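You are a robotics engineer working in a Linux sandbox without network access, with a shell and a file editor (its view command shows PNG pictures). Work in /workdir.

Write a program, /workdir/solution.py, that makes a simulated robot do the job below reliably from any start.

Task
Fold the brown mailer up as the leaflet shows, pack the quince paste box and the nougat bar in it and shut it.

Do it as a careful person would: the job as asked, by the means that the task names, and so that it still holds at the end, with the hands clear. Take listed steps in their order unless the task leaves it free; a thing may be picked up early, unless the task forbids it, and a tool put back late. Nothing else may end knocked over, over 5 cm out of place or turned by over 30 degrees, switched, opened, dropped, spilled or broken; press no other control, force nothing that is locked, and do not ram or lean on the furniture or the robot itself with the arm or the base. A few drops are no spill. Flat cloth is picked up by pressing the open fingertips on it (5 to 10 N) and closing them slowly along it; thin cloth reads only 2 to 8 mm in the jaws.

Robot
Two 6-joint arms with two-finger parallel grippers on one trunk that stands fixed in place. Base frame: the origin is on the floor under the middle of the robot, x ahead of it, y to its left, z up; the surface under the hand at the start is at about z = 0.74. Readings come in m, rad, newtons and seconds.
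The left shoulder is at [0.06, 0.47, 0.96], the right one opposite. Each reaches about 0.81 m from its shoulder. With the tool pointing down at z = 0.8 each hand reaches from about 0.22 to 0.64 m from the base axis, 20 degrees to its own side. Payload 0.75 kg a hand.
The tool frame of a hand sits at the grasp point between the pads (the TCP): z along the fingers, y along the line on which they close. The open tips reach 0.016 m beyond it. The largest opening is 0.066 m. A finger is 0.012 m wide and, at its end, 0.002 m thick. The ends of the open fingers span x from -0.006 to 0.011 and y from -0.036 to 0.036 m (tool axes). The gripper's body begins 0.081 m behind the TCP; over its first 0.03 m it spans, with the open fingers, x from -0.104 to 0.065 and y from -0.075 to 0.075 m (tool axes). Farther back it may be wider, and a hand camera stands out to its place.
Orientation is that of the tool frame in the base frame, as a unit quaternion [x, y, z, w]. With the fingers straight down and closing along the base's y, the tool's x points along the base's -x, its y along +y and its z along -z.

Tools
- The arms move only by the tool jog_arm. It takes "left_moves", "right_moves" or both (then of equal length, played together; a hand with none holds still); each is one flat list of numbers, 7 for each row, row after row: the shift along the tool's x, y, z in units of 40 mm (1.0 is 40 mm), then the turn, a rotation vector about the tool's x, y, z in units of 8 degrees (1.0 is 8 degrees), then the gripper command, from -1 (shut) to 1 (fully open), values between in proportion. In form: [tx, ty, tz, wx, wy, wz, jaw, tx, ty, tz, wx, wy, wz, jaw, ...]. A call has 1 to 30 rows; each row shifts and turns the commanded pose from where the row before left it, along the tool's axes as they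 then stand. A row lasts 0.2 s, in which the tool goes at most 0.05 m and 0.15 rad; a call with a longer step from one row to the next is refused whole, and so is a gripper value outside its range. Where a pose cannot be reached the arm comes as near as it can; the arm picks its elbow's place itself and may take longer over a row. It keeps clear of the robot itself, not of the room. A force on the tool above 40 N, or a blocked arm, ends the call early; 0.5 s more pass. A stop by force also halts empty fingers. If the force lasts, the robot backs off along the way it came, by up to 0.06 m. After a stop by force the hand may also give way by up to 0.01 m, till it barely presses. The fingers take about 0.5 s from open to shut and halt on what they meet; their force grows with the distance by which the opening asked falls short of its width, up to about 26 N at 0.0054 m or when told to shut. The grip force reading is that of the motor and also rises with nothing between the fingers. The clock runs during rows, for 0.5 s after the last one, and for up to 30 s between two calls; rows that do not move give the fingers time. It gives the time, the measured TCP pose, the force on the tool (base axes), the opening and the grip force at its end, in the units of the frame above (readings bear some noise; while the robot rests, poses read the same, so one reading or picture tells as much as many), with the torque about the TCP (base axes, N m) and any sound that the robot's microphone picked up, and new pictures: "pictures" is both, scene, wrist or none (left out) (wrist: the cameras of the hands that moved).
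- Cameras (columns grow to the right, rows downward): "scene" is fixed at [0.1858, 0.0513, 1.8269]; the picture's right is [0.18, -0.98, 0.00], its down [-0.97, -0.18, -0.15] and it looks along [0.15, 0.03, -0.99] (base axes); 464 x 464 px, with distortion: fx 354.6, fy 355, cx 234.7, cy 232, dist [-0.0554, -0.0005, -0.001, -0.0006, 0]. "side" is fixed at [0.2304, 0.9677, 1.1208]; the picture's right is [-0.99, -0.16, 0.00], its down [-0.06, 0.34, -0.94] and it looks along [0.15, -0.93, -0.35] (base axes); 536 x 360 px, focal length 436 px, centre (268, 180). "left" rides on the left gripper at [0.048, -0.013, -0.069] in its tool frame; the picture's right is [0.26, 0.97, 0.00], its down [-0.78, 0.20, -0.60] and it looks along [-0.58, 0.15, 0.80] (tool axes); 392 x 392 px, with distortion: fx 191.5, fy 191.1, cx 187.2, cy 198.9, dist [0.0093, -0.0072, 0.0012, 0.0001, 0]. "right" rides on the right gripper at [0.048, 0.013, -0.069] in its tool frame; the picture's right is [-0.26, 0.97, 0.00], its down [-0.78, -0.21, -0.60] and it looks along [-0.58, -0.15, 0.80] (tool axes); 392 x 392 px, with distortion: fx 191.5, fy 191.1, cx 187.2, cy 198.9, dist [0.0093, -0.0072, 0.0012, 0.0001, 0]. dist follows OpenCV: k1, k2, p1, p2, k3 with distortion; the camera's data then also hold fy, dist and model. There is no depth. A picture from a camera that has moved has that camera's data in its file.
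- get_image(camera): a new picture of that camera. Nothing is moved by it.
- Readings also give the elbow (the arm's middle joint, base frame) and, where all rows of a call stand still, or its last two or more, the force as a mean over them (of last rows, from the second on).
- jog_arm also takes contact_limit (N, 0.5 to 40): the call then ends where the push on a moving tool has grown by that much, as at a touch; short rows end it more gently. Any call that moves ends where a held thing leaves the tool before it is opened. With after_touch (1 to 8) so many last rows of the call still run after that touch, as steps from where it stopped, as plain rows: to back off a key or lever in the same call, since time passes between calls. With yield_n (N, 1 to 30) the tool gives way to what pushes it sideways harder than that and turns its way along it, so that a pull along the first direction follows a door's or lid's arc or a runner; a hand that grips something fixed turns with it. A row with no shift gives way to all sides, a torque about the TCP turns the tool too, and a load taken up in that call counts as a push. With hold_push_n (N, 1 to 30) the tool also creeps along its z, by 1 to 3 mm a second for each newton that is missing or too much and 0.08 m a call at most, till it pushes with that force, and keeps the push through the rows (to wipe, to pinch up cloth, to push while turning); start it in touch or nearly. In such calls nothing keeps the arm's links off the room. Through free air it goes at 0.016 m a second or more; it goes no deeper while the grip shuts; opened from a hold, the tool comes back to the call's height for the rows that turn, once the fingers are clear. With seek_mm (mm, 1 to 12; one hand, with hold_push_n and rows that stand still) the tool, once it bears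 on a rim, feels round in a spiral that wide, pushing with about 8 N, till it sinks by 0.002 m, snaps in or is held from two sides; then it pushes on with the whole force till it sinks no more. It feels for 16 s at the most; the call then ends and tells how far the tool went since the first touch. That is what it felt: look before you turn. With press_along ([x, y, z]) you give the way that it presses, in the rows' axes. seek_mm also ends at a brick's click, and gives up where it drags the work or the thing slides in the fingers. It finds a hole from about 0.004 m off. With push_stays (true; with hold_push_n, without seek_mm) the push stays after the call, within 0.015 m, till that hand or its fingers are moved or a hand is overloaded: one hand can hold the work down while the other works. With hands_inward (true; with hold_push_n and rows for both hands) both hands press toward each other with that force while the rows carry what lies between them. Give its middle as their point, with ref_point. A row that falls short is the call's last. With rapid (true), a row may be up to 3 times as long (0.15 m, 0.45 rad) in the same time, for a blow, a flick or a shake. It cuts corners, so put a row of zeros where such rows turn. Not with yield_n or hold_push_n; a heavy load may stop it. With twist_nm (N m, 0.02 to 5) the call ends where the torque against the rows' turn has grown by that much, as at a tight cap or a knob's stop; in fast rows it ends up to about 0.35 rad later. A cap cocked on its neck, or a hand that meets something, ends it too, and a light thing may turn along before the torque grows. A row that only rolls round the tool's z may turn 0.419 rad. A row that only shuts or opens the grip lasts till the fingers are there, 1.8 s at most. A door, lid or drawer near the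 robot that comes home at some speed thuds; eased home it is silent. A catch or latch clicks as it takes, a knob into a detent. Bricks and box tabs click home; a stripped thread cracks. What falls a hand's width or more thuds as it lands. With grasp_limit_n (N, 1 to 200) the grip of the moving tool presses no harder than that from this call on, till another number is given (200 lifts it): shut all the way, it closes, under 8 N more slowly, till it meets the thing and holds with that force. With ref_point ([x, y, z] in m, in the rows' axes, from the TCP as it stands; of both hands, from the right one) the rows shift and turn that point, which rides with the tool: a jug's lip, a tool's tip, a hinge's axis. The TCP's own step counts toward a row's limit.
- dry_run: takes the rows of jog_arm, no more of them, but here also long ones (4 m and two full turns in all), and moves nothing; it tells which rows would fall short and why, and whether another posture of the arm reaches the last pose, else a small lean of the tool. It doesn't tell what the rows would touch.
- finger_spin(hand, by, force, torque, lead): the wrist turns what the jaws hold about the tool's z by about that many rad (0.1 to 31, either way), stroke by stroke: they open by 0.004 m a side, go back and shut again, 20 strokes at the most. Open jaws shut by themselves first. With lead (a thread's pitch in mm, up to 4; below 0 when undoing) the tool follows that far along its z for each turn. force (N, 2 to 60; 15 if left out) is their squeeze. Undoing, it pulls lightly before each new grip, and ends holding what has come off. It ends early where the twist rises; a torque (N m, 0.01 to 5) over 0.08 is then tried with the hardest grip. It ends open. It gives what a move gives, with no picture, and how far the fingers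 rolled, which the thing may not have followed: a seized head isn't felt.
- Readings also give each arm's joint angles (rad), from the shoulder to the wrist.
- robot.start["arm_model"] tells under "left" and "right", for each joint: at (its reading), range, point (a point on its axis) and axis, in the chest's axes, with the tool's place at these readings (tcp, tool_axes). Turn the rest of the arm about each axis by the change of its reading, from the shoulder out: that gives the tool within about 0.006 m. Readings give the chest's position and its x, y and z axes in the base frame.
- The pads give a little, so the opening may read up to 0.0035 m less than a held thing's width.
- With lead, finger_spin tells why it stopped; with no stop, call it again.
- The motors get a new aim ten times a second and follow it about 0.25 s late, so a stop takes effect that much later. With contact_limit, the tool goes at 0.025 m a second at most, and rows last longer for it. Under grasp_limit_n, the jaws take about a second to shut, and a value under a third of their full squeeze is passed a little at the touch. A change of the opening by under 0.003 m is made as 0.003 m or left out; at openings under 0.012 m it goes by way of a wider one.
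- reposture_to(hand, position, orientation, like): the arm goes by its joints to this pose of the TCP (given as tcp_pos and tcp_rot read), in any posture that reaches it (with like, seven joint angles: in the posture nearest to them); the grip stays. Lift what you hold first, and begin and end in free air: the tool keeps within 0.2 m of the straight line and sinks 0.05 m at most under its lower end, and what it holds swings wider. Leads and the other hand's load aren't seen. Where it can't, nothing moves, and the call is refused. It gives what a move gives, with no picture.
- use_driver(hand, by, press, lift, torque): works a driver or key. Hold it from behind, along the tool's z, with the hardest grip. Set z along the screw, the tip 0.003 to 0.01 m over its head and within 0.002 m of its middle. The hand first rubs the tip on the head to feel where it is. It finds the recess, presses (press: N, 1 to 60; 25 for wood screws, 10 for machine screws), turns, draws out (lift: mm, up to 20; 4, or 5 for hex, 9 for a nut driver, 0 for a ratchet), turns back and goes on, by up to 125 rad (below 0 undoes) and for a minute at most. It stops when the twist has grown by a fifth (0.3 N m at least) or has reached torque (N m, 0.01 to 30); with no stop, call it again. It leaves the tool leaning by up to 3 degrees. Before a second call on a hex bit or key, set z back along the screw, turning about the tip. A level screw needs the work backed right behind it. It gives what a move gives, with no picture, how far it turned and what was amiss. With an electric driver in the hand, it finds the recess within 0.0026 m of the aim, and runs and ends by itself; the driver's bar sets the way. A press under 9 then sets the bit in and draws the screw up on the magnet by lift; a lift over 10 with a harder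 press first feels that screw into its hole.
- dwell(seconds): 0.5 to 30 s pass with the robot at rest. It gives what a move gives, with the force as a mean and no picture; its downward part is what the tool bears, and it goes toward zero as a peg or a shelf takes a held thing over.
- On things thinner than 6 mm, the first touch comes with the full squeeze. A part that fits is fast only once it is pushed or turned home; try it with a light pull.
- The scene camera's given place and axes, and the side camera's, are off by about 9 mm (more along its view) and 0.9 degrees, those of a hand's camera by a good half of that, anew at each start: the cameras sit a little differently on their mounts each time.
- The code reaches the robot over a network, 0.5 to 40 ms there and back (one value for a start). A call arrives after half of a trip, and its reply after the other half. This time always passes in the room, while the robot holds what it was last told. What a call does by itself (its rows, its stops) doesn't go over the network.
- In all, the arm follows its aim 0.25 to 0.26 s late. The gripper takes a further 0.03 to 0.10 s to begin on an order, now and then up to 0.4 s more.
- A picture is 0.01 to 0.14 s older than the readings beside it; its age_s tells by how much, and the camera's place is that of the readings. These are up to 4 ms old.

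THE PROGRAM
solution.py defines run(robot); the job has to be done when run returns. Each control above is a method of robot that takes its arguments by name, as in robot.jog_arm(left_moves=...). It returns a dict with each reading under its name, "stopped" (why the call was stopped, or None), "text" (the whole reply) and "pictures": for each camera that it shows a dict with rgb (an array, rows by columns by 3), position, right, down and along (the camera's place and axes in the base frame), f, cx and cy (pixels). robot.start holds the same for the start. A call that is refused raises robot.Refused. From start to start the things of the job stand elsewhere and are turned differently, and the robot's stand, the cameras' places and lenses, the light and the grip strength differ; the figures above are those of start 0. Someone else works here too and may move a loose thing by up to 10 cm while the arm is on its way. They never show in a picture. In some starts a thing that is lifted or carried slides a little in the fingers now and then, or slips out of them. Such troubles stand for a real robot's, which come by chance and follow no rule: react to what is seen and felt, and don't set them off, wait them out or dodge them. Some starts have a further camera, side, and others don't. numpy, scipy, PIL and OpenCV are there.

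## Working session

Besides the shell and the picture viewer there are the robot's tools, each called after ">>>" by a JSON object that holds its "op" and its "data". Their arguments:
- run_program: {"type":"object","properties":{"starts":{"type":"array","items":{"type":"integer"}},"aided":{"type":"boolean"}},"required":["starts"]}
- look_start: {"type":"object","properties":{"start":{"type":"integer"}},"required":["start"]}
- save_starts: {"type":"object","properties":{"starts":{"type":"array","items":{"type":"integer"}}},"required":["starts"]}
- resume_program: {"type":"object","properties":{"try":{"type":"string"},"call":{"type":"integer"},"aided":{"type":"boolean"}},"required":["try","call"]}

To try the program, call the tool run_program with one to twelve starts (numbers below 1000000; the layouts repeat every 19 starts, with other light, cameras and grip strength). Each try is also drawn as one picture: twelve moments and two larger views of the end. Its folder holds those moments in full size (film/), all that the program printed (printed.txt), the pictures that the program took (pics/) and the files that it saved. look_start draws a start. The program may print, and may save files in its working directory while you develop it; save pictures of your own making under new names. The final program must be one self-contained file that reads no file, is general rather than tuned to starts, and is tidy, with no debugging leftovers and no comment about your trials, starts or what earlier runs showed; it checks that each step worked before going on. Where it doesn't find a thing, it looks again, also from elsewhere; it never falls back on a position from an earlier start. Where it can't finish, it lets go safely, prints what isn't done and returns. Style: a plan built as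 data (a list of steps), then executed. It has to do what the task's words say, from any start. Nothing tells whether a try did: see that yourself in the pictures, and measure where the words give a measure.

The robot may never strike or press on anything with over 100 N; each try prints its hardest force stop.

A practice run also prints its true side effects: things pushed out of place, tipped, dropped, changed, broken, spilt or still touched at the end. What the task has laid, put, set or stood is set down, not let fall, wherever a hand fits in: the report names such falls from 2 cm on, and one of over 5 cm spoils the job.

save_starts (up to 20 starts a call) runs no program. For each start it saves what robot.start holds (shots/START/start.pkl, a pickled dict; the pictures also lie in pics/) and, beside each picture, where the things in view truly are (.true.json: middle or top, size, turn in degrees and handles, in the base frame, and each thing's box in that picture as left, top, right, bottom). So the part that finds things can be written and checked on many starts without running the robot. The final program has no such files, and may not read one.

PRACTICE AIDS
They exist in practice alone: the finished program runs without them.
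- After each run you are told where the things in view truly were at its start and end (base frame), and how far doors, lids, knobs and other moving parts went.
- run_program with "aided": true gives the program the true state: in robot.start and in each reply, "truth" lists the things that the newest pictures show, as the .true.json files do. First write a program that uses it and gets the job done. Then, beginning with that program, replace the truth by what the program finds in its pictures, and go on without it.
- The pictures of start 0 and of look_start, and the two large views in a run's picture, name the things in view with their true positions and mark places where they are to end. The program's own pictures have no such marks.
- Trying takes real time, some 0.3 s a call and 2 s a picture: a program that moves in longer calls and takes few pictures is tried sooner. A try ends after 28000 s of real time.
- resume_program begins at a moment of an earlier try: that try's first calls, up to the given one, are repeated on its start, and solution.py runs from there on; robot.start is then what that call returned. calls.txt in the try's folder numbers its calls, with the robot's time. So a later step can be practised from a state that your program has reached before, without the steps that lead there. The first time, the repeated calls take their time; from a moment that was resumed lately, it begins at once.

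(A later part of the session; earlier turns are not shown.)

```bash
cd /workdir; ls; wc -l src/*; cat mk.sh lg.sh
```

```text
S.npy
__pycache__
cal7.pkl
cal9.pkl
ctl.py
deck.py
design.py
errm.py
errm2.py
errm3.py
fake.py
fits.pkl
flat.py
fr.py
fr2.py
fr3.py
geo.py
kin.py
lg.sh
lib.py
lp.py
mk.sh
mkcal.py
mont.py
mv.py
o.sh
pics
reach.py
refine.py
runs
shots
solution.py
src
st.py
start0
t1.py
t2.py
tc1.py
te1.py
te2.py
tr1.py
tv1.py
up.py
v
vis.py
  104 src/dev.py
  274 src/p1.py
  273 src/p2.py
    8 src/p3.py
  576 src/p4.py
  237 src/p5.py
 1472 total
# mk.sh "OPT dict args"  -> dev build;  mk.sh final -> clean build
if [ "$1" = final ]; then cat src/p[1-5].py > solution.py; else
(cat src/p[1-5].py src/dev.py; echo "OPT = dict(track=1, goods=1, truth=0, anchor=1); OPT.update($1)") > solution.py; fi
python -m py_compile solution.py
# lg.sh run from to : compact log
awk "/STEP $2 /,/STEP $3 |END/" runs/$1/out.txt | sed -E 's/ jog / /; s/stopped in row//; s/the commanded pose is now the( measured)?( one)?//; s/\(the readings are from after the stop\)?//' | cut -c1-${4:-130}
```

>>> {"op": "resume_program", "data": {"try": "051_start14", "call": 443, "aided": true}}

```text
start 14: the program ran to its end; ended at 1630 s after 375 calls; force stops 0; side effects: gift box right roll is still touched; picture: runs/053_start14/film.png
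truly, at the start (base frame, m): brown mailer middle [0.298, -0.08, 0.741], turned -90.0 degrees; quince paste box middle [0.308, -0.459, 0.749], turned 47.0 degrees; brown mailer inside top [0.302, -0.08, 0.743], turned -90.0 degrees; nougat bar middle [0.355, 0.318, 0.749], turned 179.0 degrees; brown mailer left back ear middle [0.385, 0.035, 0.741], turned to 0.0 degrees (shut 90.0, open 0.0); brown mailer left outer wall middle [0.298, 0.045, 0.741], turned to -0.0 degrees (shut 90.0, open 0.0); brown mailer left wall top middle [0.298, 0.08, 0.741], turned to 0.0 degrees (shut 90.0, open 0.0); brown mailer left inner wall middle [0.298, 0.114, 0.741], turned to 0.0 degrees (shut 90.0, open 0.0); brown mailer back wall middle [0.386, -0.08, 0.741], turned to -0.0 degrees (shut 90.0, open 0.0); brown mailer left lid wing middle [0.473, 0.025, 0.741], turned to 0.0 degrees (shut 90.0, open 0.0); brown mailer left front ear middle [0.211, 0.035, 0.741], turned to -0.0 degrees (shut 90.0, open 0.0); brown mailer lid middle [0.472, -0.08, 0.741], turned to -0.0 degrees (shut 90.0, open 0.0); brown mailer front wall middle [0.21, -0.08, 0.741], turned to 0.0 degrees (shut 90.0, open 0.0); brown mailer right back ear middle [0.385, -0.195, 0.741], turned to 0.0 degrees (shut 90.0, open 0.0); brown mailer tuck flap middle [0.555, -0.08, 0.741], turned to -0.0 degrees (shut 90.0, open 0.0); brown mailer right outer wall middle [0.298, -0.205, 0.741], turned to -0.0 degrees (shut 90.0, open 0.0)
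truly, at the end (base frame, m): brown mailer middle [0.474, -0.167, 0.741], turned -61.0 degrees; quince paste box middle [0.462, -0.139, 0.752], turned 119.0 degrees; brown mailer inside top [0.478, -0.165, 0.743], turned -61.0 degrees; nougat bar middle [0.43, -0.165, 0.752], turned 119.0 degrees; brown mailer right wall top middle [0.517, -0.245, 0.805], turned to 82.5 degrees (shut 90.0, open 0.0); brown mailer right lid wing middle [0.512, -0.239, 0.822], turned to 90.6 degrees (shut 90.0, open 0.0); brown mailer right outer wall middle [0.519, -0.248, 0.773], turned to 90.4 degrees (shut 90.0, open 0.0); brown mailer right inner wall middle [0.515, -0.242, 0.774], turned to 96.8 degrees (shut 90.0, open 0.0); brown mailer right front ear middle [0.49, -0.26, 0.771], turned to 90.0 degrees (shut 90.0, open 0.0); brown mailer right back ear middle [0.545, -0.23, 0.771], turned to 90.1 degrees (shut 90.0, open 0.0); brown mailer lid middle [0.486, -0.16, 0.839], turned to 50.0 degrees (shut 90.0, open 0.0); brown mailer front wall middle [0.425, -0.194, 0.773], turned to 90.5 degrees (shut 90.0, open 0.0); brown mailer back wall middle [0.523, -0.139, 0.773], turned to 90.6 degrees (shut 90.0, open 0.0); brown mailer tuck flap middle [0.424, -0.194, 0.87], turned to 46.8 degrees (shut 90.0, open 0.0); brown mailer left lid wing middle [0.433, -0.096, 0.822], turned to 91.2 degrees (shut 90.0, open 0.0); brown mailer left wall top middle [0.431, -0.088, 0.805], turned to 89.5 degrees (shut 90.0, open 0.0)
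truly, parts that move: brown mailer left back ear turns from 90 (shut) to 0 (open) degrees: 0 at the start, 0 to 89.5 on the way, 89.5 at the end; brown mailer left outer wall turns from 90 (shut) to 0 (open) degrees: -0 at the start, -0 to 89.6 on the way, 89.6 at the end; brown mailer left wall top turns from 90 (shut) to 0 (open) degrees: 0 at the start, 0 to 90.1 on the way, 89.5 at the end; brown mailer left inner wall turns from 90 (shut) to 0 (open) degrees: 0 at the start, 0 to 90.7 on the way, 90.7 at the end; brown mailer back wall turns from 90 (shut) to 0 (open) degrees: -0 at the start, -0 to 91.2 on the way, 90.6 at the end; brown mailer left lid wing turns from 90 (shut) to 0 (open) degrees: 0 at the start, -0.9 to 154.6 on the way, 91.2 at the end; brown mailer left front ear turns from 90 (shut) to 0 (open) degrees: -0 at the start, -0 to 89.5 on the way, 89.5 at the end; brown mailer lid turns from 90 (shut) to 0 (open) degrees: -0 at the start, -53.9 to 87.3 on the way, 50 at the end
roll a side wall in: the fingers are stuck
shut the lid: the left hand cannot reach its place
Stopped: the right hand cannot reach its place. Not done: shut the lid
```

```bash
cd /workdir; cat src/p1.py
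```

```text
"""Fold the brown mailer, pack the quince paste box and the nougat bar in it and shut it.

The job is the list PLAN at the end of this file. Each step has an action and a test. After every
action the cameras measure the mailer's place and the angles of its creases, and the step is
repeated if its test fails.

Lengths are in mm, forces in N, joint angles in rad and all other angles in degrees. The mailer's
frame has its origin on the table under the middle of its floor, with x toward the lid. Actions
are written for the left side and mirrored for the right.
"""
from collections import namedtuple

import cv2
import numpy as np
from scipy.ndimage import map_coordinates
from scipy.optimize import least_squares
from scipy.spatial.transform import Rotation


class Trouble(Exception):
    """An action could not be carried through."""


# ---------------------------------------------------------------------------------------------
# Geometry

X, Y, Z = np.eye(3)
NO_FORCE = np.zeros(3)
TABLE = 740.0

# A waypoint: the point between the fingertips, the tool's axes, the opening of the jaws (None
# keeps it) and the force that the fingertips are to exert.
Way = namedtuple('Way', 'point axes gap force', defaults=(None, NO_FORCE))


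def vec(*values):
    return np.array(values, float)


def turn(axis, degrees):
    return cv2.Rodrigues(np.radians(degrees) * np.asarray(axis, float))[0]


def rotvec(matrix):
    return Rotation.from_matrix(matrix).as_rotvec()


def slope(direction, degrees):
    """The level unit vector `direction`, raised by an angle."""
    return direction * np.cos(np.radians(degrees)) + Z * np.sin(np.radians(degrees))


def lean(azimuth, tilt, roll):
    """Tool axes: fingers down, rolled about the vertical, then tilted to point toward azimuth."""
    return turn(turn(Z, azimuth) @ -Y, tilt) @ turn(Z, roll) @ np.diag([-1.0, 1, -1])


def facing(outward, tilt, finger=1):
    """Tool axes that close along `outward`, tilted inward, with that finger on the outside."""
    z, y = -slope(outward, 90 - tilt), finger * slope(outward, -tilt)
    return np.c_[np.cross(y, z), y, z]


def by_finger(point, axes, finger, gap, force=NO_FORCE):
    """The waypoint that puts the tip of one finger (+1 or -1 along the tool's y) at a point."""
    return Way(point - axes[:, 1] * finger * gap / 2, axes, gap, force)


# ---------------------------------------------------------------------------------------------
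# The arms

SIDES = {'left': 1, 'right': -1}
OPEN = 66.0


class Arm:
    """One arm: its kinematics, its measured errors, and the commands that offset its softness."""

    LIMITS = np.array([[-3.054, -1.815, 0.035, -3.054, -1.833, -3.054],
                       [3.054, 1.222, 3.107, 3.054, 2.199, 3.054]])
    UPPER, FORE, HAND = vec(59.55, 0, 300), 300.0, 199.7
    TIP = vec(3.5, 0, 13.7)
    STIFFNESS = vec(185, 280, 240, 100, 120, 60)
    SAG = np.radians([0, -0.181, -0.116, -0.5, -0.3, 0])
    FRICTION = np.radians([0.17, 0.45, 0.52, 0.22, 0.285, 0.22])
    LOADED_FRICTION = np.radians([0, 0.103, 0, 0, 0, 0])
    # Spread of the errors: camera place and turn, joint offsets, base place and turn.
    ERROR_SPREAD = np.r_[[4] * 3, [0.01] * 3, [0.03] * 6, [6] * 3, [0.01] * 3]

    def __init__(self, name, reply):
        self.name, self.side = name, SIDES[name]
        self.shoulder = vec(60, 470 * self.side, 960)
        self.errors = np.zeros(18)
        self.read(reply)
        place, axes = camera_pose(reply['pictures'][name])
        _, _, tcp, tool = self.chain(self.joints)
        self.mount = (place - tcp) @ tool, tool.T @ axes
        self.gap = OPEN
        self.trend = np.zeros(6)
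        self.stay()

    def read(self, reply):
        tcp = 1000 * np.array(reply[self.name + '_tcp_pos'])
        self.joints = self.inverse(tcp, Rotation.from_quat(reply[self.name + '_tcp_rot']).as_matrix())
        if self.joints is None:
            self.joints = np.delete(reply[self.name + '_joint angles'], 2)
        self.width = 1000 * reply[self.name + '_grip_width']
        self.load = np.linalg.norm(reply[self.name + '_contact_force'])

    def chain(self, q):
        """Points and axes of the joints, the TCP and the tool's axes at joint angles q."""
        spin, q = -self.side * Z, np.degrees(q)
        base = turn(spin, q[0])
        upper = base @ turn(Y, q[1])
        fore = upper @ turn(Y, q[2])
        rolled = fore @ turn(spin, q[3])
        hand = rolled @ turn(Y, q[4])
        elbow = self.shoulder + upper @ self.UPPER
        wrist = elbow + fore[:, 2] * self.FORE
        points = np.repeat([self.shoulder, elbow, wrist], 2, axis=0)
        axes = np.array([spin, base[:, 1], base[:, 1], fore @ spin, rolled[:, 1], hand @ spin])
        return points, axes, wrist + hand[:, 2] * self.HAND, hand @ turn(spin, q[5])

    def inverse(self, tcp, tool):
        wrist = tcp - tool[:, 2] * self.HAND - self.shoulder
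        a, b, d = np.linalg.norm(self.UPPER), self.FORE, np.linalg.norm(wrist)
        if d >= a + b:
            return None
        heading, tilt = np.arctan2(wrist[1], wrist[0]), np.arccos(wrist[2] / d)
        upper = tilt - np.arccos((a * a + d * d - b * b) / (2 * a * d)) - np.arcsin(self.UPPER[0] / a)
        fore = tilt + np.arccos((b * b + d * d - a * a) / (2 * b * d))
        rest = (turn(Z, np.degrees(heading)) @ turn(Y, np.degrees(fore))).T @ tool
        return vec(-self.side * heading, upper, fore - upper,
                   -self.side * np.arctan2(rest[1, 2], rest[0, 2]), np.arccos(np.clip(rest[2, 2], -1, 1)),
                   -self.side * np.arctan2(rest[2, 1], -rest[2, 0]))

    def true_tool(self, q, errors):
        _, _, tcp, tool = self.chain(q + errors[6:12])
        foot, twist = self.shoulder - 160 * Z, cv2.Rodrigues(errors[15:])[0]
        return foot + twist @ (tcp - foot) + errors[12:15], twist @ tool

    def camera(self, q, errors):
        tcp, tool = self.true_tool(q, errors)
        return tcp + tool @ (self.mount[0] + errors[:3]), tool @ cv2.Rodrigues(errors[3:6])[0] @ self.mount[1]

    def fingertips(self, q):
        tcp, tool = self.true_tool(q, self.errors)
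        return tcp + tool @ self.TIP, tool

    def solve(self, point, axes):
        """The joint readings at which the fingertips truly have this pose."""
        foot, twist = self.shoulder - 160 * Z, cv2.Rodrigues(self.errors[15:])[0]
        q = self.inverse(foot + (point - axes @ self.TIP - self.errors[12:15] - foot) @ twist, twist.T @ axes)
        if q is not None:
            q = q - self.errors[6:12]
            if (q > self.LIMITS[0] + 0.01).all() and (q < self.LIMITS[1] - 0.01).all():
                return q
        raise Trouble(f'the {self.name} hand cannot reach its place')

    def command_for(self, q, force, trend):
        """The TCP command that holds joint angles q against weight, friction and a force."""
        points, axes, tcp, tool = self.chain(q)
        masses = ((7.84, points[0:4].mean(0), 2), (7.84, points[2:6].mean(0), 4),
                  (8.82, points[4] + tool @ vec(-10, 0, 90), 6))
        weight = np.zeros(6)
        for newtons, centre, joints in masses:
            weight[:joints] -= newtons * np.cross(axes, centre - points)[:joints, 2] / 1000
        load = np.cross(axes, tcp + tool @ self.TIP - points) @ force / 1000
        friction = trend * (self.FRICTION + self.LOADED_FRICTION * abs(weight))
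        return self.chain(q + self.SAG * weight + friction + load / self.STIFFNESS)[2:]

    def stay(self):
        """Take the place where the arm has come to rest as its goal."""
        self.aim, self.force = self.joints, np.zeros(3)
        self.goal = self.fingertips(self.joints)
        self.command = self.command_for(self.joints, self.force, 0)

    def stages(self, ways, step, sweep):
        """Joint angles, force and opening on the way through the waypoints, step and sweep apart."""
        stages, (point, axes), force, gap = [], self.goal, self.force, self.gap
        for way in ways:
            shift, spin = way.point - point, rotvec(axes.T @ way.axes)
            count = max(1, int(np.ceil(max(np.linalg.norm(shift) / step,
                                           np.degrees(np.linalg.norm(spin)) / sweep) - 1e-6)))
            gap = gap if way.gap is None else way.gap
            for part in np.arange(1, count + 1) / count:
                q = self.solve(point + shift * part, axes @ cv2.Rodrigues(spin * part)[0])
                stages.append((q, force + (way.force - force) * part, gap))
            point, axes, force = way.point, way.axes, way.force
        return stages

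    def rows(self, stages):
        """Take the last stage as the goal, and return the rows for jog_arm that lead there."""
        self.goal, (_, self.force, self.gap) = self.fingertips(stages[-1][0]), stages[-1]
        rows = []
        for q, force, gap in stages:
            self.trend = np.clip(self.trend + np.degrees(q - self.aim) / 0.1, -1, 1)
            (start, tool), self.aim = self.command, q
            self.command = self.command_for(q, force, self.trend)
            shift, spin = self.command[0] - start, rotvec(tool.T @ self.command[1])
            count = max(1, int(np.ceil(max(np.linalg.norm(shift) / 49, np.linalg.norm(spin) / 0.148))))
            for _ in range(count):
                rows.append([*(shift @ tool / count / 40), *(np.degrees(spin) / count / 8), 2 * gap / OPEN - 1])
                tool = tool @ cv2.Rodrigues(spin / count)[0]
        return rows

    def route(self, ways):
        """Waypoints in straight lines, with the wrist's joints turning evenly on the way."""
        route, point, start = [], self.goal[0], self.aim
        for way in ways:
            end = self.solve(way.point, way.axes)
            count = 1 + int(max(np.linalg.norm(way.point - point) / 34, abs(end - start).max() / 0.11))
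            for part in np.arange(1, count + 1) / count:
                axes = self.fingertips(start + (end - start) * part)[1]
                route.append(way._replace(point=point + (way.point - point) * part, axes=axes))
            point, start = way.point, end
        return route


class Arms:
    """Both arms, moved through waypoints in the base frame."""

    def __init__(self, robot):
        self.robot = robot
        self.arm = {side: Arm(name, robot.start) for name, side in SIDES.items()}
        self.heard = ''

    def call(self, tool, **arguments):
        try:
            reply = getattr(self.robot, tool)(**arguments)
        except self.robot.Refused as refusal:
            raise Trouble(f'{tool} was refused: {refusal}') from None
        for arm in self.arm.values():
            arm.read(reply)
        self.heard += str(reply.get('heard') or '')
        return reply

    def move(self, ways, step=30, sweep=7.5, resumes=3, **options):
        """Lead each arm in `ways` through its waypoints. A held card that snaps away in the
        fingers ends the call; so many times, both arms then go on to their goals."""
        stages = {arm: arm.stages(ways[arm], step, sweep) for arm in ways}
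        rows = {arm: arm.rows(stages[arm]) for arm in ways}
        goals = {arm: [Way(*arm.goal, arm.gap, arm.force)] * 2 for arm in self.arm.values()}
        count = max(map(len, rows.values()))
        for arm in rows:
            rows[arm] += [[0] * 6 + rows[arm][-1][6:]] * (count - len(rows[arm]))
        for first in range(0, count, 30):
            moves = {arm.name + '_moves': np.ravel(rows[arm][first:first + 30]).tolist() for arm in rows}
            reply = self.call('jog_arm', pictures='none', **moves, **options)
            if reply['stopped'] or 'out of reach' in reply['text']:
                for arm in self.arm.values() if reply['stopped'] else ways:
                    arm.stay()
                if resumes and 'held thing' in str(reply['stopped']):
                    return self.move(goals, step, sweep, resumes - 1)
                raise Trouble(reply['stopped'] or 'a hand fell short of its place')

    def travel(self, ways):
        self.move({arm: arm.route(ways[arm]) for arm in ways}, step=45, sweep=10)

    def settle(self, arm):
        """Send the command as a whole pose, so that the robot's and this program's agree."""
        tcp, tool = arm.command
        self.call('reposture_to', hand=arm.name, position=(tcp / 1000).tolist(),
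                  orientation=Rotation.from_matrix(tool).as_quat().tolist(),
                  like=np.insert(arm.aim, 2, 0).tolist())

    def wait(self, seconds):
        self.call('dwell', seconds=seconds)

    def view(self, arm):
        picture = self.robot.get_image(camera=arm.name)['pictures'][arm.name]
        return View(picture, arm.camera(arm.joints, arm.errors))
```

```bash
cd /workdir; cat src/p2.py; cat src/p3.py
```

```text
# ---------------------------------------------------------------------------------------------
# The mailer

CARD = 3.0

# A panel hangs on its parent by a crease through `pivot` along `axis`. Its outline runs
# anticlockwise in the flat blank; `free` lists the sides of the outline that are cut edges.
Panel = namedtuple('Panel', 'parent pivot axis outline free')


def box_outline(x0, x1, y0, y1):
    return [(x0, y0), (x1, y0), (x1, y1), (x0, y1)]


def make_panels():
    ear = [(59, 90), (116.3, 90), (114.5, 115.2), (100.8, 140.3), (63, 140.3), (59.2, 136.2)]
    wing = [(122, 82), (220.8, 82), (202.5, 134.4), (167, 134.4), (152.2, 124.7), (137.3, 112.7),
            (128.5, 102.6), (123.3, 92)]
    tuck = [(229, -76.2), (266, -76), (276.5, -72), (281.5, -66.3), (284, -59), (284, 59), (281.5, 66.3),
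            (276.5, 72), (266, 76), (229, 76.2)]
    panels = {
        'floor': Panel(None, None, None, box_outline(-56.5, 56.5, -93.1, 93.1), []),
        'front': Panel('floor', -56.5 * X, Y, box_outline(-117.8, -56.5, -90, 90), [3]),
        'back': Panel('floor', 56.5 * X, -Y, box_outline(56.5, 119.8, -90, 90), []),
        'lid': Panel('back', 119.8 * X, -Y, box_outline(119.8, 229, -82, 82), []),
        'tuck': Panel('lid', 229 * X, -Y, tuck, range(9))}
    for side in (1, -1):
        for name, parent, y, outline, flip, free in (
                ('front ear', 'front', 90, ear, -1, range(1, 6)),
                ('back ear', 'back', 90, ear, 1, range(1, 6)),
                ('wing', 'lid', 82, wing, 1, range(1, 8)),
                ('outer', 'floor', 93.1, box_outline(-57.3, 57.3, 93.1, 156.1), 1, [1, 3]),
                ('top', ('outer', side), 156.1, box_outline(-54, 54, 156.1, 163), 1, []),
                ('inner', ('top', side), 163, [(-53.3, 163), (53.3, 163), (50.5, 221.6), (-50.5, 221.6)], 1,
                 [1, 2, 3])):
            outline = [(flip * a, side * b) for a, b in outline]
            if flip * side < 0:
                outline, free = outline[:1] + outline[:0:-1], [len(outline) - 1 - i for i in free]
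            panels[name, side] = Panel(parent, side * y * Y, side * X, outline, free)
    return panels


PANELS = make_panels()
SLOTS = [box_outline(x0, x0 + 23, y0, y0 + 4.2)[::-1] for x0 in (-41, 18) for y0 in (83.1, -87.3)]


def panel_frame(name, angles):
    """Origin and axes that take a panel from the flat blank to its place at these crease angles."""
    panel = PANELS[name]
    if panel.parent is None:
        return np.zeros(3), np.eye(3)
    origin, axes = panel_frame(panel.parent, angles)
    fold, pivot = turn(panel.axis, angles.get(name, 0)), panel.pivot + Z * CARD / 2
    return origin + axes @ (pivot - fold @ pivot), axes @ fold


def on_panel(name, angles, point, axes=np.eye(3)):
    origin, frame = panel_frame(name, angles)
    return origin + frame @ point, frame @ axes


def floor_frame(pose):
    """Origin and axes of the mailer's frame for a pose (x, y, yaw)."""
    return vec(pose[0], pose[1], TABLE), turn(Z, pose[2])


def side_samples(outline, sides, spacing):
    """Points along some sides of a flat outline, with the outward normal at each."""
    points, normals = [np.zeros((0, 3))], [np.zeros((0, 3))]
    for i in sides:
        start, end = vec(*outline[i], 0), vec(*outline[(i + 1) % len(outline)], 0)
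        length = np.linalg.norm(end - start)
        if length > 5:
            count, along = max(1, int((length - 2) / spacing)), (end - start) / length
            points.append(start + np.outer(1 + (np.arange(count) + 0.5) / count * (length - 2), along))
            normals.append(np.tile(np.cross(along, Z), (count, 1)))
    return np.vstack(points), np.vstack(normals)


def blank_edges():
    """Points on the cut edges of the flat blank's upper face, with their outward normals."""
    parts = [side_samples(panel.outline, panel.free, 4) for panel in PANELS.values()]
    parts += [side_samples(slot, range(4), 4) for slot in SLOTS]
    points, normals = map(np.vstack, zip(*parts))
    notch = (points[:, 0] < -117) & (abs(points[:, 1]) < 12)
    tabs = (abs(points[:, 1]) > 221) & (abs(abs(points[:, 0]) - 29.5) < 12)
    return points[~(notch | tabs)] + Z * CARD, normals[~(notch | tabs)]


BLANK_POINTS, BLANK_NORMALS = blank_edges()


# ---------------------------------------------------------------------------------------------
# Pictures

def camera_pose(picture):
    left, _, right = np.linalg.svd(np.c_[picture['right'], picture['down'], picture['along']])
    return 1000 * np.array(picture['position'], float), left @ right


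def nudged(pose, change):
    return pose[0] + change[:3], cv2.Rodrigues(np.array(change[3:], float))[0] @ pose[1]


class View:
    """A picture with its camera's lens and pose."""

    def __init__(self, picture, pose=None):
        self.pose = pose or camera_pose(picture)
        self.focal = vec(picture['f'], picture.get('fy', picture['f']))
        self.centre = vec(picture['cx'], picture['cy'])
        self.distortion = vec(*picture.get('dist', [0] * 5))
        self.rgb = np.asarray(picture['rgb'], np.float32)
        # Card and wood differ most in blue. Both are warm in colour, unlike the robot.
        self.shade = cv2.GaussianBlur(np.log(self.rgb @ np.float32([0.1, 0.3, 0.6]) + 8), (0, 0), 0.6)
        red, _, blue = cv2.split(cv2.GaussianBlur(self.rgb, (0, 0), 1.0))
        warm = ((red - blue) / (red + 10) > 0.14) & (red > 25)
        self.warm = cv2.erode(warm.astype(np.float32), np.ones((3, 3), np.uint8))

    def project(self, points, pose=None):
        origin, axes = pose or self.pose
        local = (points - origin) @ axes
        x, y = np.moveaxis(local[..., :2] / np.maximum(local[..., 2:], 0.1), -1, 0)
        k1, k2, p1, p2, k3 = self.distortion
        r = np.minimum(x * x + y * y, 3.0)
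        scale = 1 + r * (k1 + r * (k2 + r * k3))
        return self.centre + self.focal * np.stack([x * scale + 2 * p1 * x * y + p2 * (r + 2 * x * x),
                                                    y * scale + 2 * p2 * x * y + p1 * (r + 2 * y * y)], -1)

    def inside(self, pixels):
        return ((pixels > 3) & (pixels < np.array(self.shade.shape[::-1]) - 4)).all(-1)

    def plan(self, image, corner, size, grain, height):
        """The image as a map of a level plane: rows along x and columns along y from a corner."""
        points = np.stack([*np.mgrid[:size[0], :size[1]] * grain, np.full(size, height)], -1) + [*corner, TABLE]
        return cv2.remap(image, self.project(points).astype(np.float32), None, cv2.INTER_LINEAR)

    def steps(self, points, tangents, normals, reach, pose=None):
        """Across each edge point, how much brighter the inner side is at offsets up to reach.
        Returns the pixels, their outward normals, the offsets and the steps."""
        pixels = self.project(points, pose)
        along = self.project(points + tangents, pose) - pixels
        along /= np.linalg.norm(along, axis=1)[:, None] + 1e-9
        across = along[:, ::-1] * [-1, 1]
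        across *= np.sign(((self.project(points + normals, pose) - pixels) * across).sum(1))[:, None]
        offsets = np.arange(-reach - 1, reach + 1.01, 0.5)
        line = pixels[:, None] + across[:, None] * offsets[:, None]
        profile = np.mean([pick(self.shade, line + k * along[:, None]) for k in (-1, 0, 1)], 0)
        return pixels, across, offsets[1:-1], profile[:, :-2] - profile[:, 2:]


def pick(image, pixels):
    return map_coordinates(image, [pixels[..., 1], pixels[..., 0]], order=1, mode='nearest')


def strongest(offsets, steps):
    """Offset and height of the clearest step near the middle of each row."""
    rows = np.arange(len(steps))
    merit = (np.minimum(steps, 0.12) + 0.05 * steps) * np.exp(-0.5 * (offsets / offsets[-2]) ** 2)
    best = 1 + merit[:, 1:-1].argmax(1)
    for _ in range(2):
        best = best + (steps[rows, best + 1] > steps[rows, best]) - (steps[rows, best - 1] > steps[rows, best])
        best = np.clip(best, 1, len(offsets) - 2)
    before, peak, after = (steps[rows, best + k] for k in (-1, 0, 1))
    part = np.clip(0.5 * (before - after) / np.minimum(before - 2 * peak + after, -1e-6), -1, 1)
    return offsets[best] + 0.5 * part, peak


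def match_blank(view, guess, reach, scales):
    """Slide the flat blank's outline over a map of the table. Returns its best pose and scale."""
    grain, low, size = 2.0, vec(-170, -290), np.array([260, 290])
    corner, whole = guess[:2] + low - reach, tuple(size + 2 * int(reach / grain))
    shade = cv2.GaussianBlur(view.plan(view.shade, corner, whole, grain, CARD), (0, 0), 1.2)
    usable = cv2.erode(view.plan(view.warm, corner, whole, grain, CARD), np.ones((5, 5), np.uint8)) > 0.9
    fall = (-np.clip(np.dstack(np.gradient(shade)), -0.025, 0.025) * usable[..., None]).astype(np.float32)
    best = -1, None, None
    for yaw in guess[2] + np.arange(-12, 12.1, 1.5):
        for scale in scales:
            template = np.zeros((*size, 2), np.float32)
            cells = np.round(((BLANK_POINTS @ turn(Z, yaw).T)[:, :2] * scale - low) / grain).astype(int)
            template[tuple(np.clip(cells, 0, size - 1).T)] = (BLANK_NORMALS @ turn(Z, yaw).T)[:, :2]
            _, score, _, cell = cv2.minMaxLoc(cv2.matchTemplate(fall, template, cv2.TM_CCORR))
            if score > best[0]:
                best = score, vec(*(guess[:2] - reach + grain * np.array(cell[::-1])), yaw), scale
    return best[1:]


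def seek_blank(view, pose, scales):
    """Roughly where the camera must have been for the flat blank to lie at `pose`."""
    origin, axes = floor_frame(pose)
    seen, scale = match_blank(view, pose, 70, scales)
    pixels = view.project((BLANK_POINTS * [scale, scale, 1]) @ turn(Z, seen[2]).T + floor_frame(seen)[0])
    keep = view.inside(pixels)
    if keep.sum() < 60:
        return view.pose
    points = BLANK_POINTS[keep] @ axes.T + origin
    return nudged(view.pose, least_squares(
        lambda change: np.ravel(view.project(points, nudged(view.pose, change)) - pixels[keep]),
        np.zeros(6), x_scale='jac').x)


Sighting = namedtuple('Sighting', 'camera weight')


def sight_blank(view, pose, camera, reaches):
    """Exactly where the camera must have been for the flat blank to lie at `pose`, and how well
    each direction of that is known; None if the blank is not seen clearly."""
    origin, axes = floor_frame(pose)
    points, normals = BLANK_POINTS @ axes.T + origin, BLANK_NORMALS @ axes.T
    for reach in reaches:
        pixels, across, offsets, steps = view.steps(points, np.cross(normals, Z), normals, reach, camera)
        offset, height = strongest(offsets, steps)
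        pixels = pixels + across * offset[:, None]
        warmth = pick(view.warm, pixels - 2.5 * across) + pick(view.warm, pixels + 5 * across)
        clear = view.inside(pixels) & (warmth > 1.9)
        keep = clear & (height > 0.02)
        if keep.sum() < 40:
            return None

        def misfit(change):
            miss = view.project(points[keep], nudged(camera, change)) - pixels[keep]
            return np.r_[(miss * across[keep]).sum(1), change[:3] * 0.03, change[3:] * 5]

        result = least_squares(misfit, np.zeros(6), loss='cauchy', f_scale=reach / 4, x_scale='jac')
        camera = nudged(camera, result.x)
    if (abs(result.fun[:-6]) < 0.8).sum() < 0.6 * clear.sum():
        return None
    slopes = result.jac[:-6]
    return Sighting(camera, np.linalg.cholesky(slopes.T @ slopes * 20 / len(slopes) + 1e-9 * np.eye(6)).T)


def fit_errors(arms, sightings, guess):
    """The arms' errors and the blank's pose that best explain the sightings (arm, joints, sighting),
    which were made with the blank assumed at `guess`."""
    origin, axes = floor_frame(guess)

    def unpack(values):
        errors = {arm: values[18 * i:18 * i + 18] * Arm.ERROR_SPREAD for i, arm in enumerate(arms)}
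        return errors, guess + values[-3:] * [20, 20, 2]

    def misfit(values):
        errors, pose = unpack(values)
        new_origin, new_axes = floor_frame(pose)
        back, misses = axes @ new_axes.T, [0.5 * values]
        for arm, joints, (camera, weight) in sightings:
            place, frame = arm.camera(joints, errors[arm])
            twist = cv2.Rodrigues(back @ frame @ camera[1].T)[0].ravel()
            miss = weight @ np.r_[origin + back @ (place - new_origin) - camera[0], twist]
            misses.append(miss / (1 + miss @ miss / 100) ** 0.25)
        return np.concatenate(misses)

    result = least_squares(misfit, np.zeros(18 * len(arms) + 3), max_nfev=25)
    return (*unpack(result.x), np.linalg.norm(result.fun[len(result.x):].reshape(-1, 6), axis=1))


def measure_arms(arms, shots, pose):
    """The arms' errors and the blank's pose from pictures (arm, joints, view) of the flat blank.
    Each fit helps to find the blank in the pictures where it was missed before."""
    cameras = [seek_blank(view, pose, np.arange(0.85, 1.16, 0.05)) for _, _, view in shots]
    for reaches in ((10, 7, 5, 4, 3, 2, 2), (7, 5, 4, 3, 2, 2), (4, 3, 2, 2)):
        sightings = [(arm, joints, sight_blank(view, pose, camera, reaches))
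                     for (arm, joints, view), camera in zip(shots, cameras)]
        sightings = [each for each in sightings if each[2]]
        if len(sightings) < 4:
            raise Trouble('the hands do not see the blank')
        errors, pose, misses = fit_errors(arms, sightings, pose)
        cameras = [arm.camera(joints, errors[arm]) for arm, joints, _ in shots]
    agreed = [arm for (arm, _, _), miss in zip(sightings, misses) if miss < 6]
    if min(agreed.count(arm) for arm in arms) < 8:
        raise Trouble('the cameras do not agree on where the blank lies')
    return errors, pose


def track(views, pose, angles, expected):
    return pose, {**angles, **expected}


def measure_good(view, good):
    return None
```

```bash
cd /workdir; sed -n 1,300p src/p4.py
```

```text
# ---------------------------------------------------------------------------------------------
# The job's state, and the hands as the actions see them

LOOKOUT = Way(vec(50, 215, 215), lean(-90, 27, -90), OPEN)


class Hand:
    """One arm, addressed in the mailer's frame, or in its mirror image if mirror is -1."""

    def __init__(self, job, side, mirror=1):
        self.job, self.arms, self.arm = job, job.arms, job.arms.arm[side]
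        self.flip = np.diag([1.0, mirror, 1])

    def placed(self, ways):
        origin, axes = floor_frame(self.job.pose)
        axes = axes @ self.flip
        return {self.arm: [Way(origin + axes @ way.point, axes @ way.axes @ self.flip, way.gap, axes @ way.force)
                           for way in ways]}

    def goal(self):
        origin, axes = floor_frame(self.job.pose)
        axes = axes @ self.flip
        return (self.arm.goal[0] - origin) @ axes, axes.T @ self.arm.goal[1] @ self.flip

    def move(self, ways, **options):
        self.arms.move(self.placed(ways), **options)

    def follow(self, ways, **options):
        """Go from waypoint to waypoint, and give up if the fingers get stuck on something."""
        for way in ways:
            self.move([way, way], **options)
            if np.linalg.norm(self.arm.fingertips(self.arm.joints)[0] - self.arm.goal[0]) > 14:
                raise Trouble('the fingers are stuck')

    def travel(self, *ways):
        self.arms.travel(self.placed(ways))

    def hold(self, point, axes, gap, force, above=150):
        """Come down on a point and keep pressing on it. The joints' friction keeps up the force
        when the motors then ease off to stay clear of the force limit."""
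        self.travel(Way(point + above * Z, axes, gap))
        self.move([Way(point + 12 * Z, axes)])
        forces = (NO_FORCE, force[2] * Z / 2, force[2] * Z, force)
        self.move([Way(point + 2 * Z, axes, gap, each) for each in forces], step=5)
        if self.arm.load > 27:
            self.move([Way(point + 2 * Z, axes, gap, force + (self.arm.load - 26) * Z)])

    def lift_off(self, height=150):
        point, axes = self.goal()
        self.move([Way(point, axes, None, -12 * Z)] + [Way(point + z * Z, axes) for z in (1, 12, height)])

    def pinch(self, point, axes):
        self.move([Way(point, axes, gap) for gap in (22, 8, 0, 0, 0)])


class Job:
    """What is known of the work: the mailer's pose and crease angles, and where the goods lie."""

    def __init__(self, robot):
        self.robot, self.arms = robot, Arms(robot)
        self.pose, self.angles, self.scene = None, dict.fromkeys(list(PANELS)[1:], 0.0), None
        self.goods, self.latched = {}, set()

    def hands(self, side):
        """The hand on that side and the other one, both in the frame where that side is left."""
        return Hand(self, side, side), Hand(self, -side, side)

    def near_side(self):
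        """The side of the hand that has the shorter reach to the lid."""
        return 1 if self.pose[1] + 12 * self.pose[2] >= 0 else -1

    def chain(self):
        """The measured angles of the back wall, the lid and the tuck flap."""
        return {name: self.angles[name] for name in ('back', 'lid', 'tuck')}

    def back_off(self):
        """Stop pressing, let go of any card and draw both hands back along their fingers."""
        for arm in self.arms.arm.values():
            for _ in range(2):
                point, axes = arm.goal
                gap = min(arm.width + 14, OPEN) if arm.width > 1 else 0
                away = np.clip((TABLE + 190 - point[2]) / max(-axes[2, 2], 0.1), 0, 120)
                back = point - away * axes[:, 2]
                try:
                    self.arms.move({arm: [Way(point, axes, gap)] * 3 + [Way(back, axes)]}, step=15)
                    self.arms.travel({arm: [Way(vec(*back[:2], max(back[2], TABLE + 190)), axes)]})
                    break
                except Trouble:
                    continue

    def park(self):
        ways = {}
        for side in SIDES.values():
            ways.update(Hand(self, side, side).placed([LOOKOUT]))
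        self.arms.travel(ways)
        for arm in ways:
            self.arms.settle(arm)

    def scene_view(self):
        return View(self.robot.get_image(camera='scene')['pictures']['scene'], self.scene)

    def measure(self, arm, good):
        return measure_good(self.arms.view(arm), good)

    def look(self, expected):
        """Measure the mailer from both hands and from above. `expected` names the creases that
        have just been worked on, with the angles at which they should now rest."""
        self.park()
        views = [self.arms.view(arm) for arm in self.arms.arm.values()] + [self.scene_view()]
        self.pose, self.angles = track(views, self.pose, self.angles, expected)


# ---------------------------------------------------------------------------------------------
# Actions: getting ready

# Poses from which the hands' cameras see the flat blank: place, then the arguments of lean.
SURVEY = [(90, 170, 90, -180, 30, -165), (-20, 250, 140, -60, 55, 0), (-30, 130, 120, 0, 30, -180),
          (110, 210, 90, 60, 30, -120), (100, 150, 100, 0, 55, -120), (100, 140, 100, -120, 65, -15),
          (-30, 75, 120, -150, 60, 60), (0, 240, 130, -90, 65, -195), (10, 120, 80, 0, 30, 15),
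          (120, 90, 70, -120, 15, 105)]
TABLE_MIDDLE = vec(330, 20, 0)


def calibrate(job, _):
    """Find the flat blank, and use its outline to measure the errors of the arms and cameras."""
    arms = list(job.arms.arm.values())
    job.pose, job.scene = TABLE_MIDDLE, None
    for arm in arms:
        arm.errors = np.zeros(18)
        job.arms.settle(arm)
    job.park()
    views = [job.scene_view()] + [job.arms.view(arm) for arm in arms]
    guess = np.median([match_blank(view, TABLE_MIDDLE, 200, [1])[0] for view in views], axis=0)
    job.pose = vec(330, np.clip(guess[1] / 2, -50, 50), 0)
    shots = []
    for x, y, z, *attitude in SURVEY:
        ways = {}
        for side in SIDES.values():
            hand, way = Hand(job, side, side), Way(vec(x, y, z), lean(*attitude), OPEN)
            aside = vec(50, 240, 150)
            ways.update(hand.placed([Way(aside, hand.goal()[1]), Way(aside, way.axes), way, way]))
        job.arms.travel(ways)
        shots += [(arm, arm.joints, job.arms.view(arm)) for arm in arms]
    errors, job.pose = measure_arms(arms, shots, guess)
    for arm in arms:
        arm.errors = errors[arm]
        arm.goal = arm.fingertips(arm.aim)
    job.park()
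    scene = job.scene_view()
    for view in map(job.arms.view, arms):
        if sight_blank(view, job.pose, view.pose, (3, 2, 2)) is None:
            raise Trouble('the blank is no longer where it was')
    sighting = sight_blank(scene, job.pose, seek_blank(scene, job.pose, [1]), (3, 2, 2))
    if sighting is None:
        raise Trouble('the blank is not seen from above')
    job.scene = sighting.camera


def flat_place(job):
    """Where both hands reach the lid of the flat blank."""
    return vec(324, np.clip(job.pose[1], -15, 15))


def folding_place(job):
    """Where both hands reach all walls, and a hand fits between the robot and the front wall."""
    return vec(376, np.clip(job.pose[1], -15, 15))


def packing_place(_):
    """Where both hands reach into the mailer while they lean away from its walls."""
    return vec(362, 20)


def drag(job, place):
    """Press two fingertips on the mailer's floor and slide it to a place. It turns only while it
    slides, so it goes by a detour if it lies askew. The fingertips creep, so they go a bit farther."""
    hand, _ = job.hands(1 if job.pose[1] >= 0 else -1)
    hand.hold(vec(45 if job.angles['back'] < 8 else -5, 0, 0), OVER_FLOOR, OPEN, -20 * Z)
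    start, axes = hand.arm.goal
    shift = 1.06 * vec(*(place(job) - job.pose[:2]), 0)
    detour = np.clip(8 * (abs(job.pose[2]) - 5), 0, 40) * hand.arm.side * Y
    ways, point = [], start
    for part, aside in ((0.5, detour), (1, 0)):
        goal = start + part * shift + aside
        pull = 11 * (goal - point) / (np.linalg.norm(goal - point) + 1) - 20 * Z
        ways += [Way(point, axes, OPEN, pull)]
        point, axes = goal, turn(Z, -0.7 * job.pose[2]) @ axes
        ways += [Way(point, axes, OPEN, pull)]
    job.arms.move({hand.arm: ways + [ways[-1], ways[-1]._replace(force=-15 * Z)]}, step=10, sweep=2)
    job.pose = vec(*place(job), job.pose[2] / 2)
    hand.lift_off()


# ---------------------------------------------------------------------------------------------
# Actions: the front and back walls

PINCH = facing(Y, 90)          # takes a panel by its faces from the left
OVER_FLOOR = lean(0, 0, 179)   # with the bulky side of the hand away from the lid
BETWEEN_WALLS = lean(90, 8, -90)


def pry(hand, hinge, outward, radius, profile, finger=1):
    """Raise a flap that lies flat. One fingertip, pressed to the table, pushes on the flap's cut
    edge and carries it up by friction. The profile's rows give the flap's angle, the push toward
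    the crease, the hand's tilt and the lifting force."""
    angles, pushes, tilts, lifts = np.array(profile, float).T
    edge, push = hinge + outward * radius, -pushes[0] * outward

    def tip(point, force=NO_FORCE, tilt=tilts[0]):
        return by_finger(point, facing(outward, tilt, finger), finger, OPEN, force)

    def carry(angle):
        along, across = slope(outward, angle), slope(outward, angle + 90)
        force = across * np.interp(angle, angles, lifts) - along * np.interp(angle, angles, pushes)
        return tip(hinge + along * (radius - 1), force, np.interp(angle, angles, tilts))

    hand.travel(tip(edge + 10 * outward + 150 * Z))
    hand.move([tip(edge + 10 * outward + 90 * Z), tip(edge + 8 * outward + 12 * Z)])
    hand.move([tip(edge + 5 * outward + 4 * Z), tip(edge + 5 * outward, -2 * Z), tip(edge + 4 * outward - Z, -8 * Z),
               tip(edge - Z, -4 * (Z + outward)), tip(edge - outward - Z, -min(pushes[0], 10) * outward - 4 * Z)]
              + [tip(edge - outward - Z, push - down * Z) for down in (13, 22, 22, 13, 5)], step=3)
    hand.move([carry(angle) for angle in np.linspace(0, angles[-1], int(angles[-1] / 5) + 1)]
              + [carry(angles[-1])] * 5, step=50)
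    rest = slope(outward, 0.4 * angles[-1])
    hand.move([carry(angles[-1])._replace(force=NO_FORCE), carry(0.7 * angles[-1])._replace(force=NO_FORCE),
               tip(hinge + rest * (radius + 6)), tip(hinge + rest * (radius + 15) + 10 * Z)], step=8)
    hand.move([tip(hinge + rest * (radius + 15) + 130 * Z)])


def hold_lid(hand):
    hand.hold(vec(175, -55, 3), lean(75, 30, 75), OPEN, vec(0, 6, -24))


def pry_wing(job, side):
    work, other = job.hands(side)
    hold_lid(other)
    pry(work, vec(182, 82, 0), Y, 52.4, [(0, 14, 5, 0), (17, 14, 5, 1.5), (35, 14, 5, 2.2)])
    other.lift_off()


def raised_side(job):
    return max(SIDES.values(), key=lambda side: job.angles['wing', side])


def lift_back_wall(job, _):
    """Scoop up the raised wing, take it between the fingers and lift lid and back wall with it."""
    work, other = job.hands(raised_side(job))
    if job.angles['back'] < 8:
        hold_lid(other)
        hinge, axes, along = vec(182, 82, 1.5), facing(Y, 42), slope(Y, 48)

        def tip(point, gap=OPEN):
            return by_finger(point, axes, 1, gap)

        work.travel(tip(vec(182, 150, 120)))
        work.move([tip(vec(182, 150, 25)), tip(vec(182, 145, 6))], step=15)
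        work.move([tip(vec(182, 140, 1.5)), tip(vec(182, 122, 1.5))]
                  + [tip(hinge + 52 * slope(Y, a) - 15 * along - 1.5 * slope(Y, a + 90)) for a in (20, 30, 40, 48)]
                  + [tip(hinge + r * along - 2 * slope(Y, 138), gap) for r, gap in ((37, 43), (15, 23))], step=5)
        work.pinch(hinge + 15 * along, axes)
        other.lift_off(40)
        other.travel(Way(vec(-15, -30, 60), OVER_FLOOR))
        other.hold(vec(-15, -15, 0), OVER_FLOOR, OPEN, -26 * Z, above=40)
    else:
        other.hold(vec(-15, -15, 0), OVER_FLOOR, OPEN, -26 * Z)
        grip_lid(work, job.chain(), 182, 97)

    def grip(back, lid, wing, y=97, gap=0):
        return Way(*on_panel(('wing', 1), {'back': back, 'lid': lid, ('wing', 1): wing}, vec(182, y, 1.5), PINCH), gap)

    path = ((15, -8, 45), (35, -15, 35), (60, -20, 18), (80, -20, 5), (102, -20, 0))
    work.move([grip(*each) for each in path if each[0] > job.angles['back']], step=8, sweep=4.5)
    job.arms.wait(8)
    work.move([grip(80, -12, 0), grip(54, -3, 0)], step=8, sweep=4.5)
    work.move([grip(54, -3, 0, y, 33) for y in (97, 97, 180)], step=20)
    other.lift_off()


def grip_lid(hand, angles, x, y):
    """Come in from the side over the wing and pinch the lid."""
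    hand.travel(Way(*on_panel('lid', angles, vec(x, 190, 5), PINCH), OPEN))
    hand.move([Way(*on_panel('lid', angles, vec(x, each, 1.5), PINCH)) for each in (170, y)], step=20)
    hand.pinch(*on_panel('lid', angles, vec(x, y, 1.5), PINCH))


def hold_for_front(hand):
    hand.hold(vec(32, -60, 0), lean(90, 32, -90), 0, vec(-8, 0, -26))


def pry_front_wall(job, side):
    work, other = job.hands(side)
    hold_for_front(other)
    pry(work, vec(-56.5, -25, 0), -X, 61.3, [(0, 18, 5, 0), (17, 18, 5, 2.4), (52, 18, 5, 4.5)], finger=-1)
    other.lift_off()


def front_finger(angle, gap, force):
    """One finger behind the front wall, holding it at an angle."""
    tilt, depth = np.interp(angle, [22, 60], [8, 15]), np.interp(angle, [22, 60], [17, 12])
    across = slope(-X, angle + 90)
```

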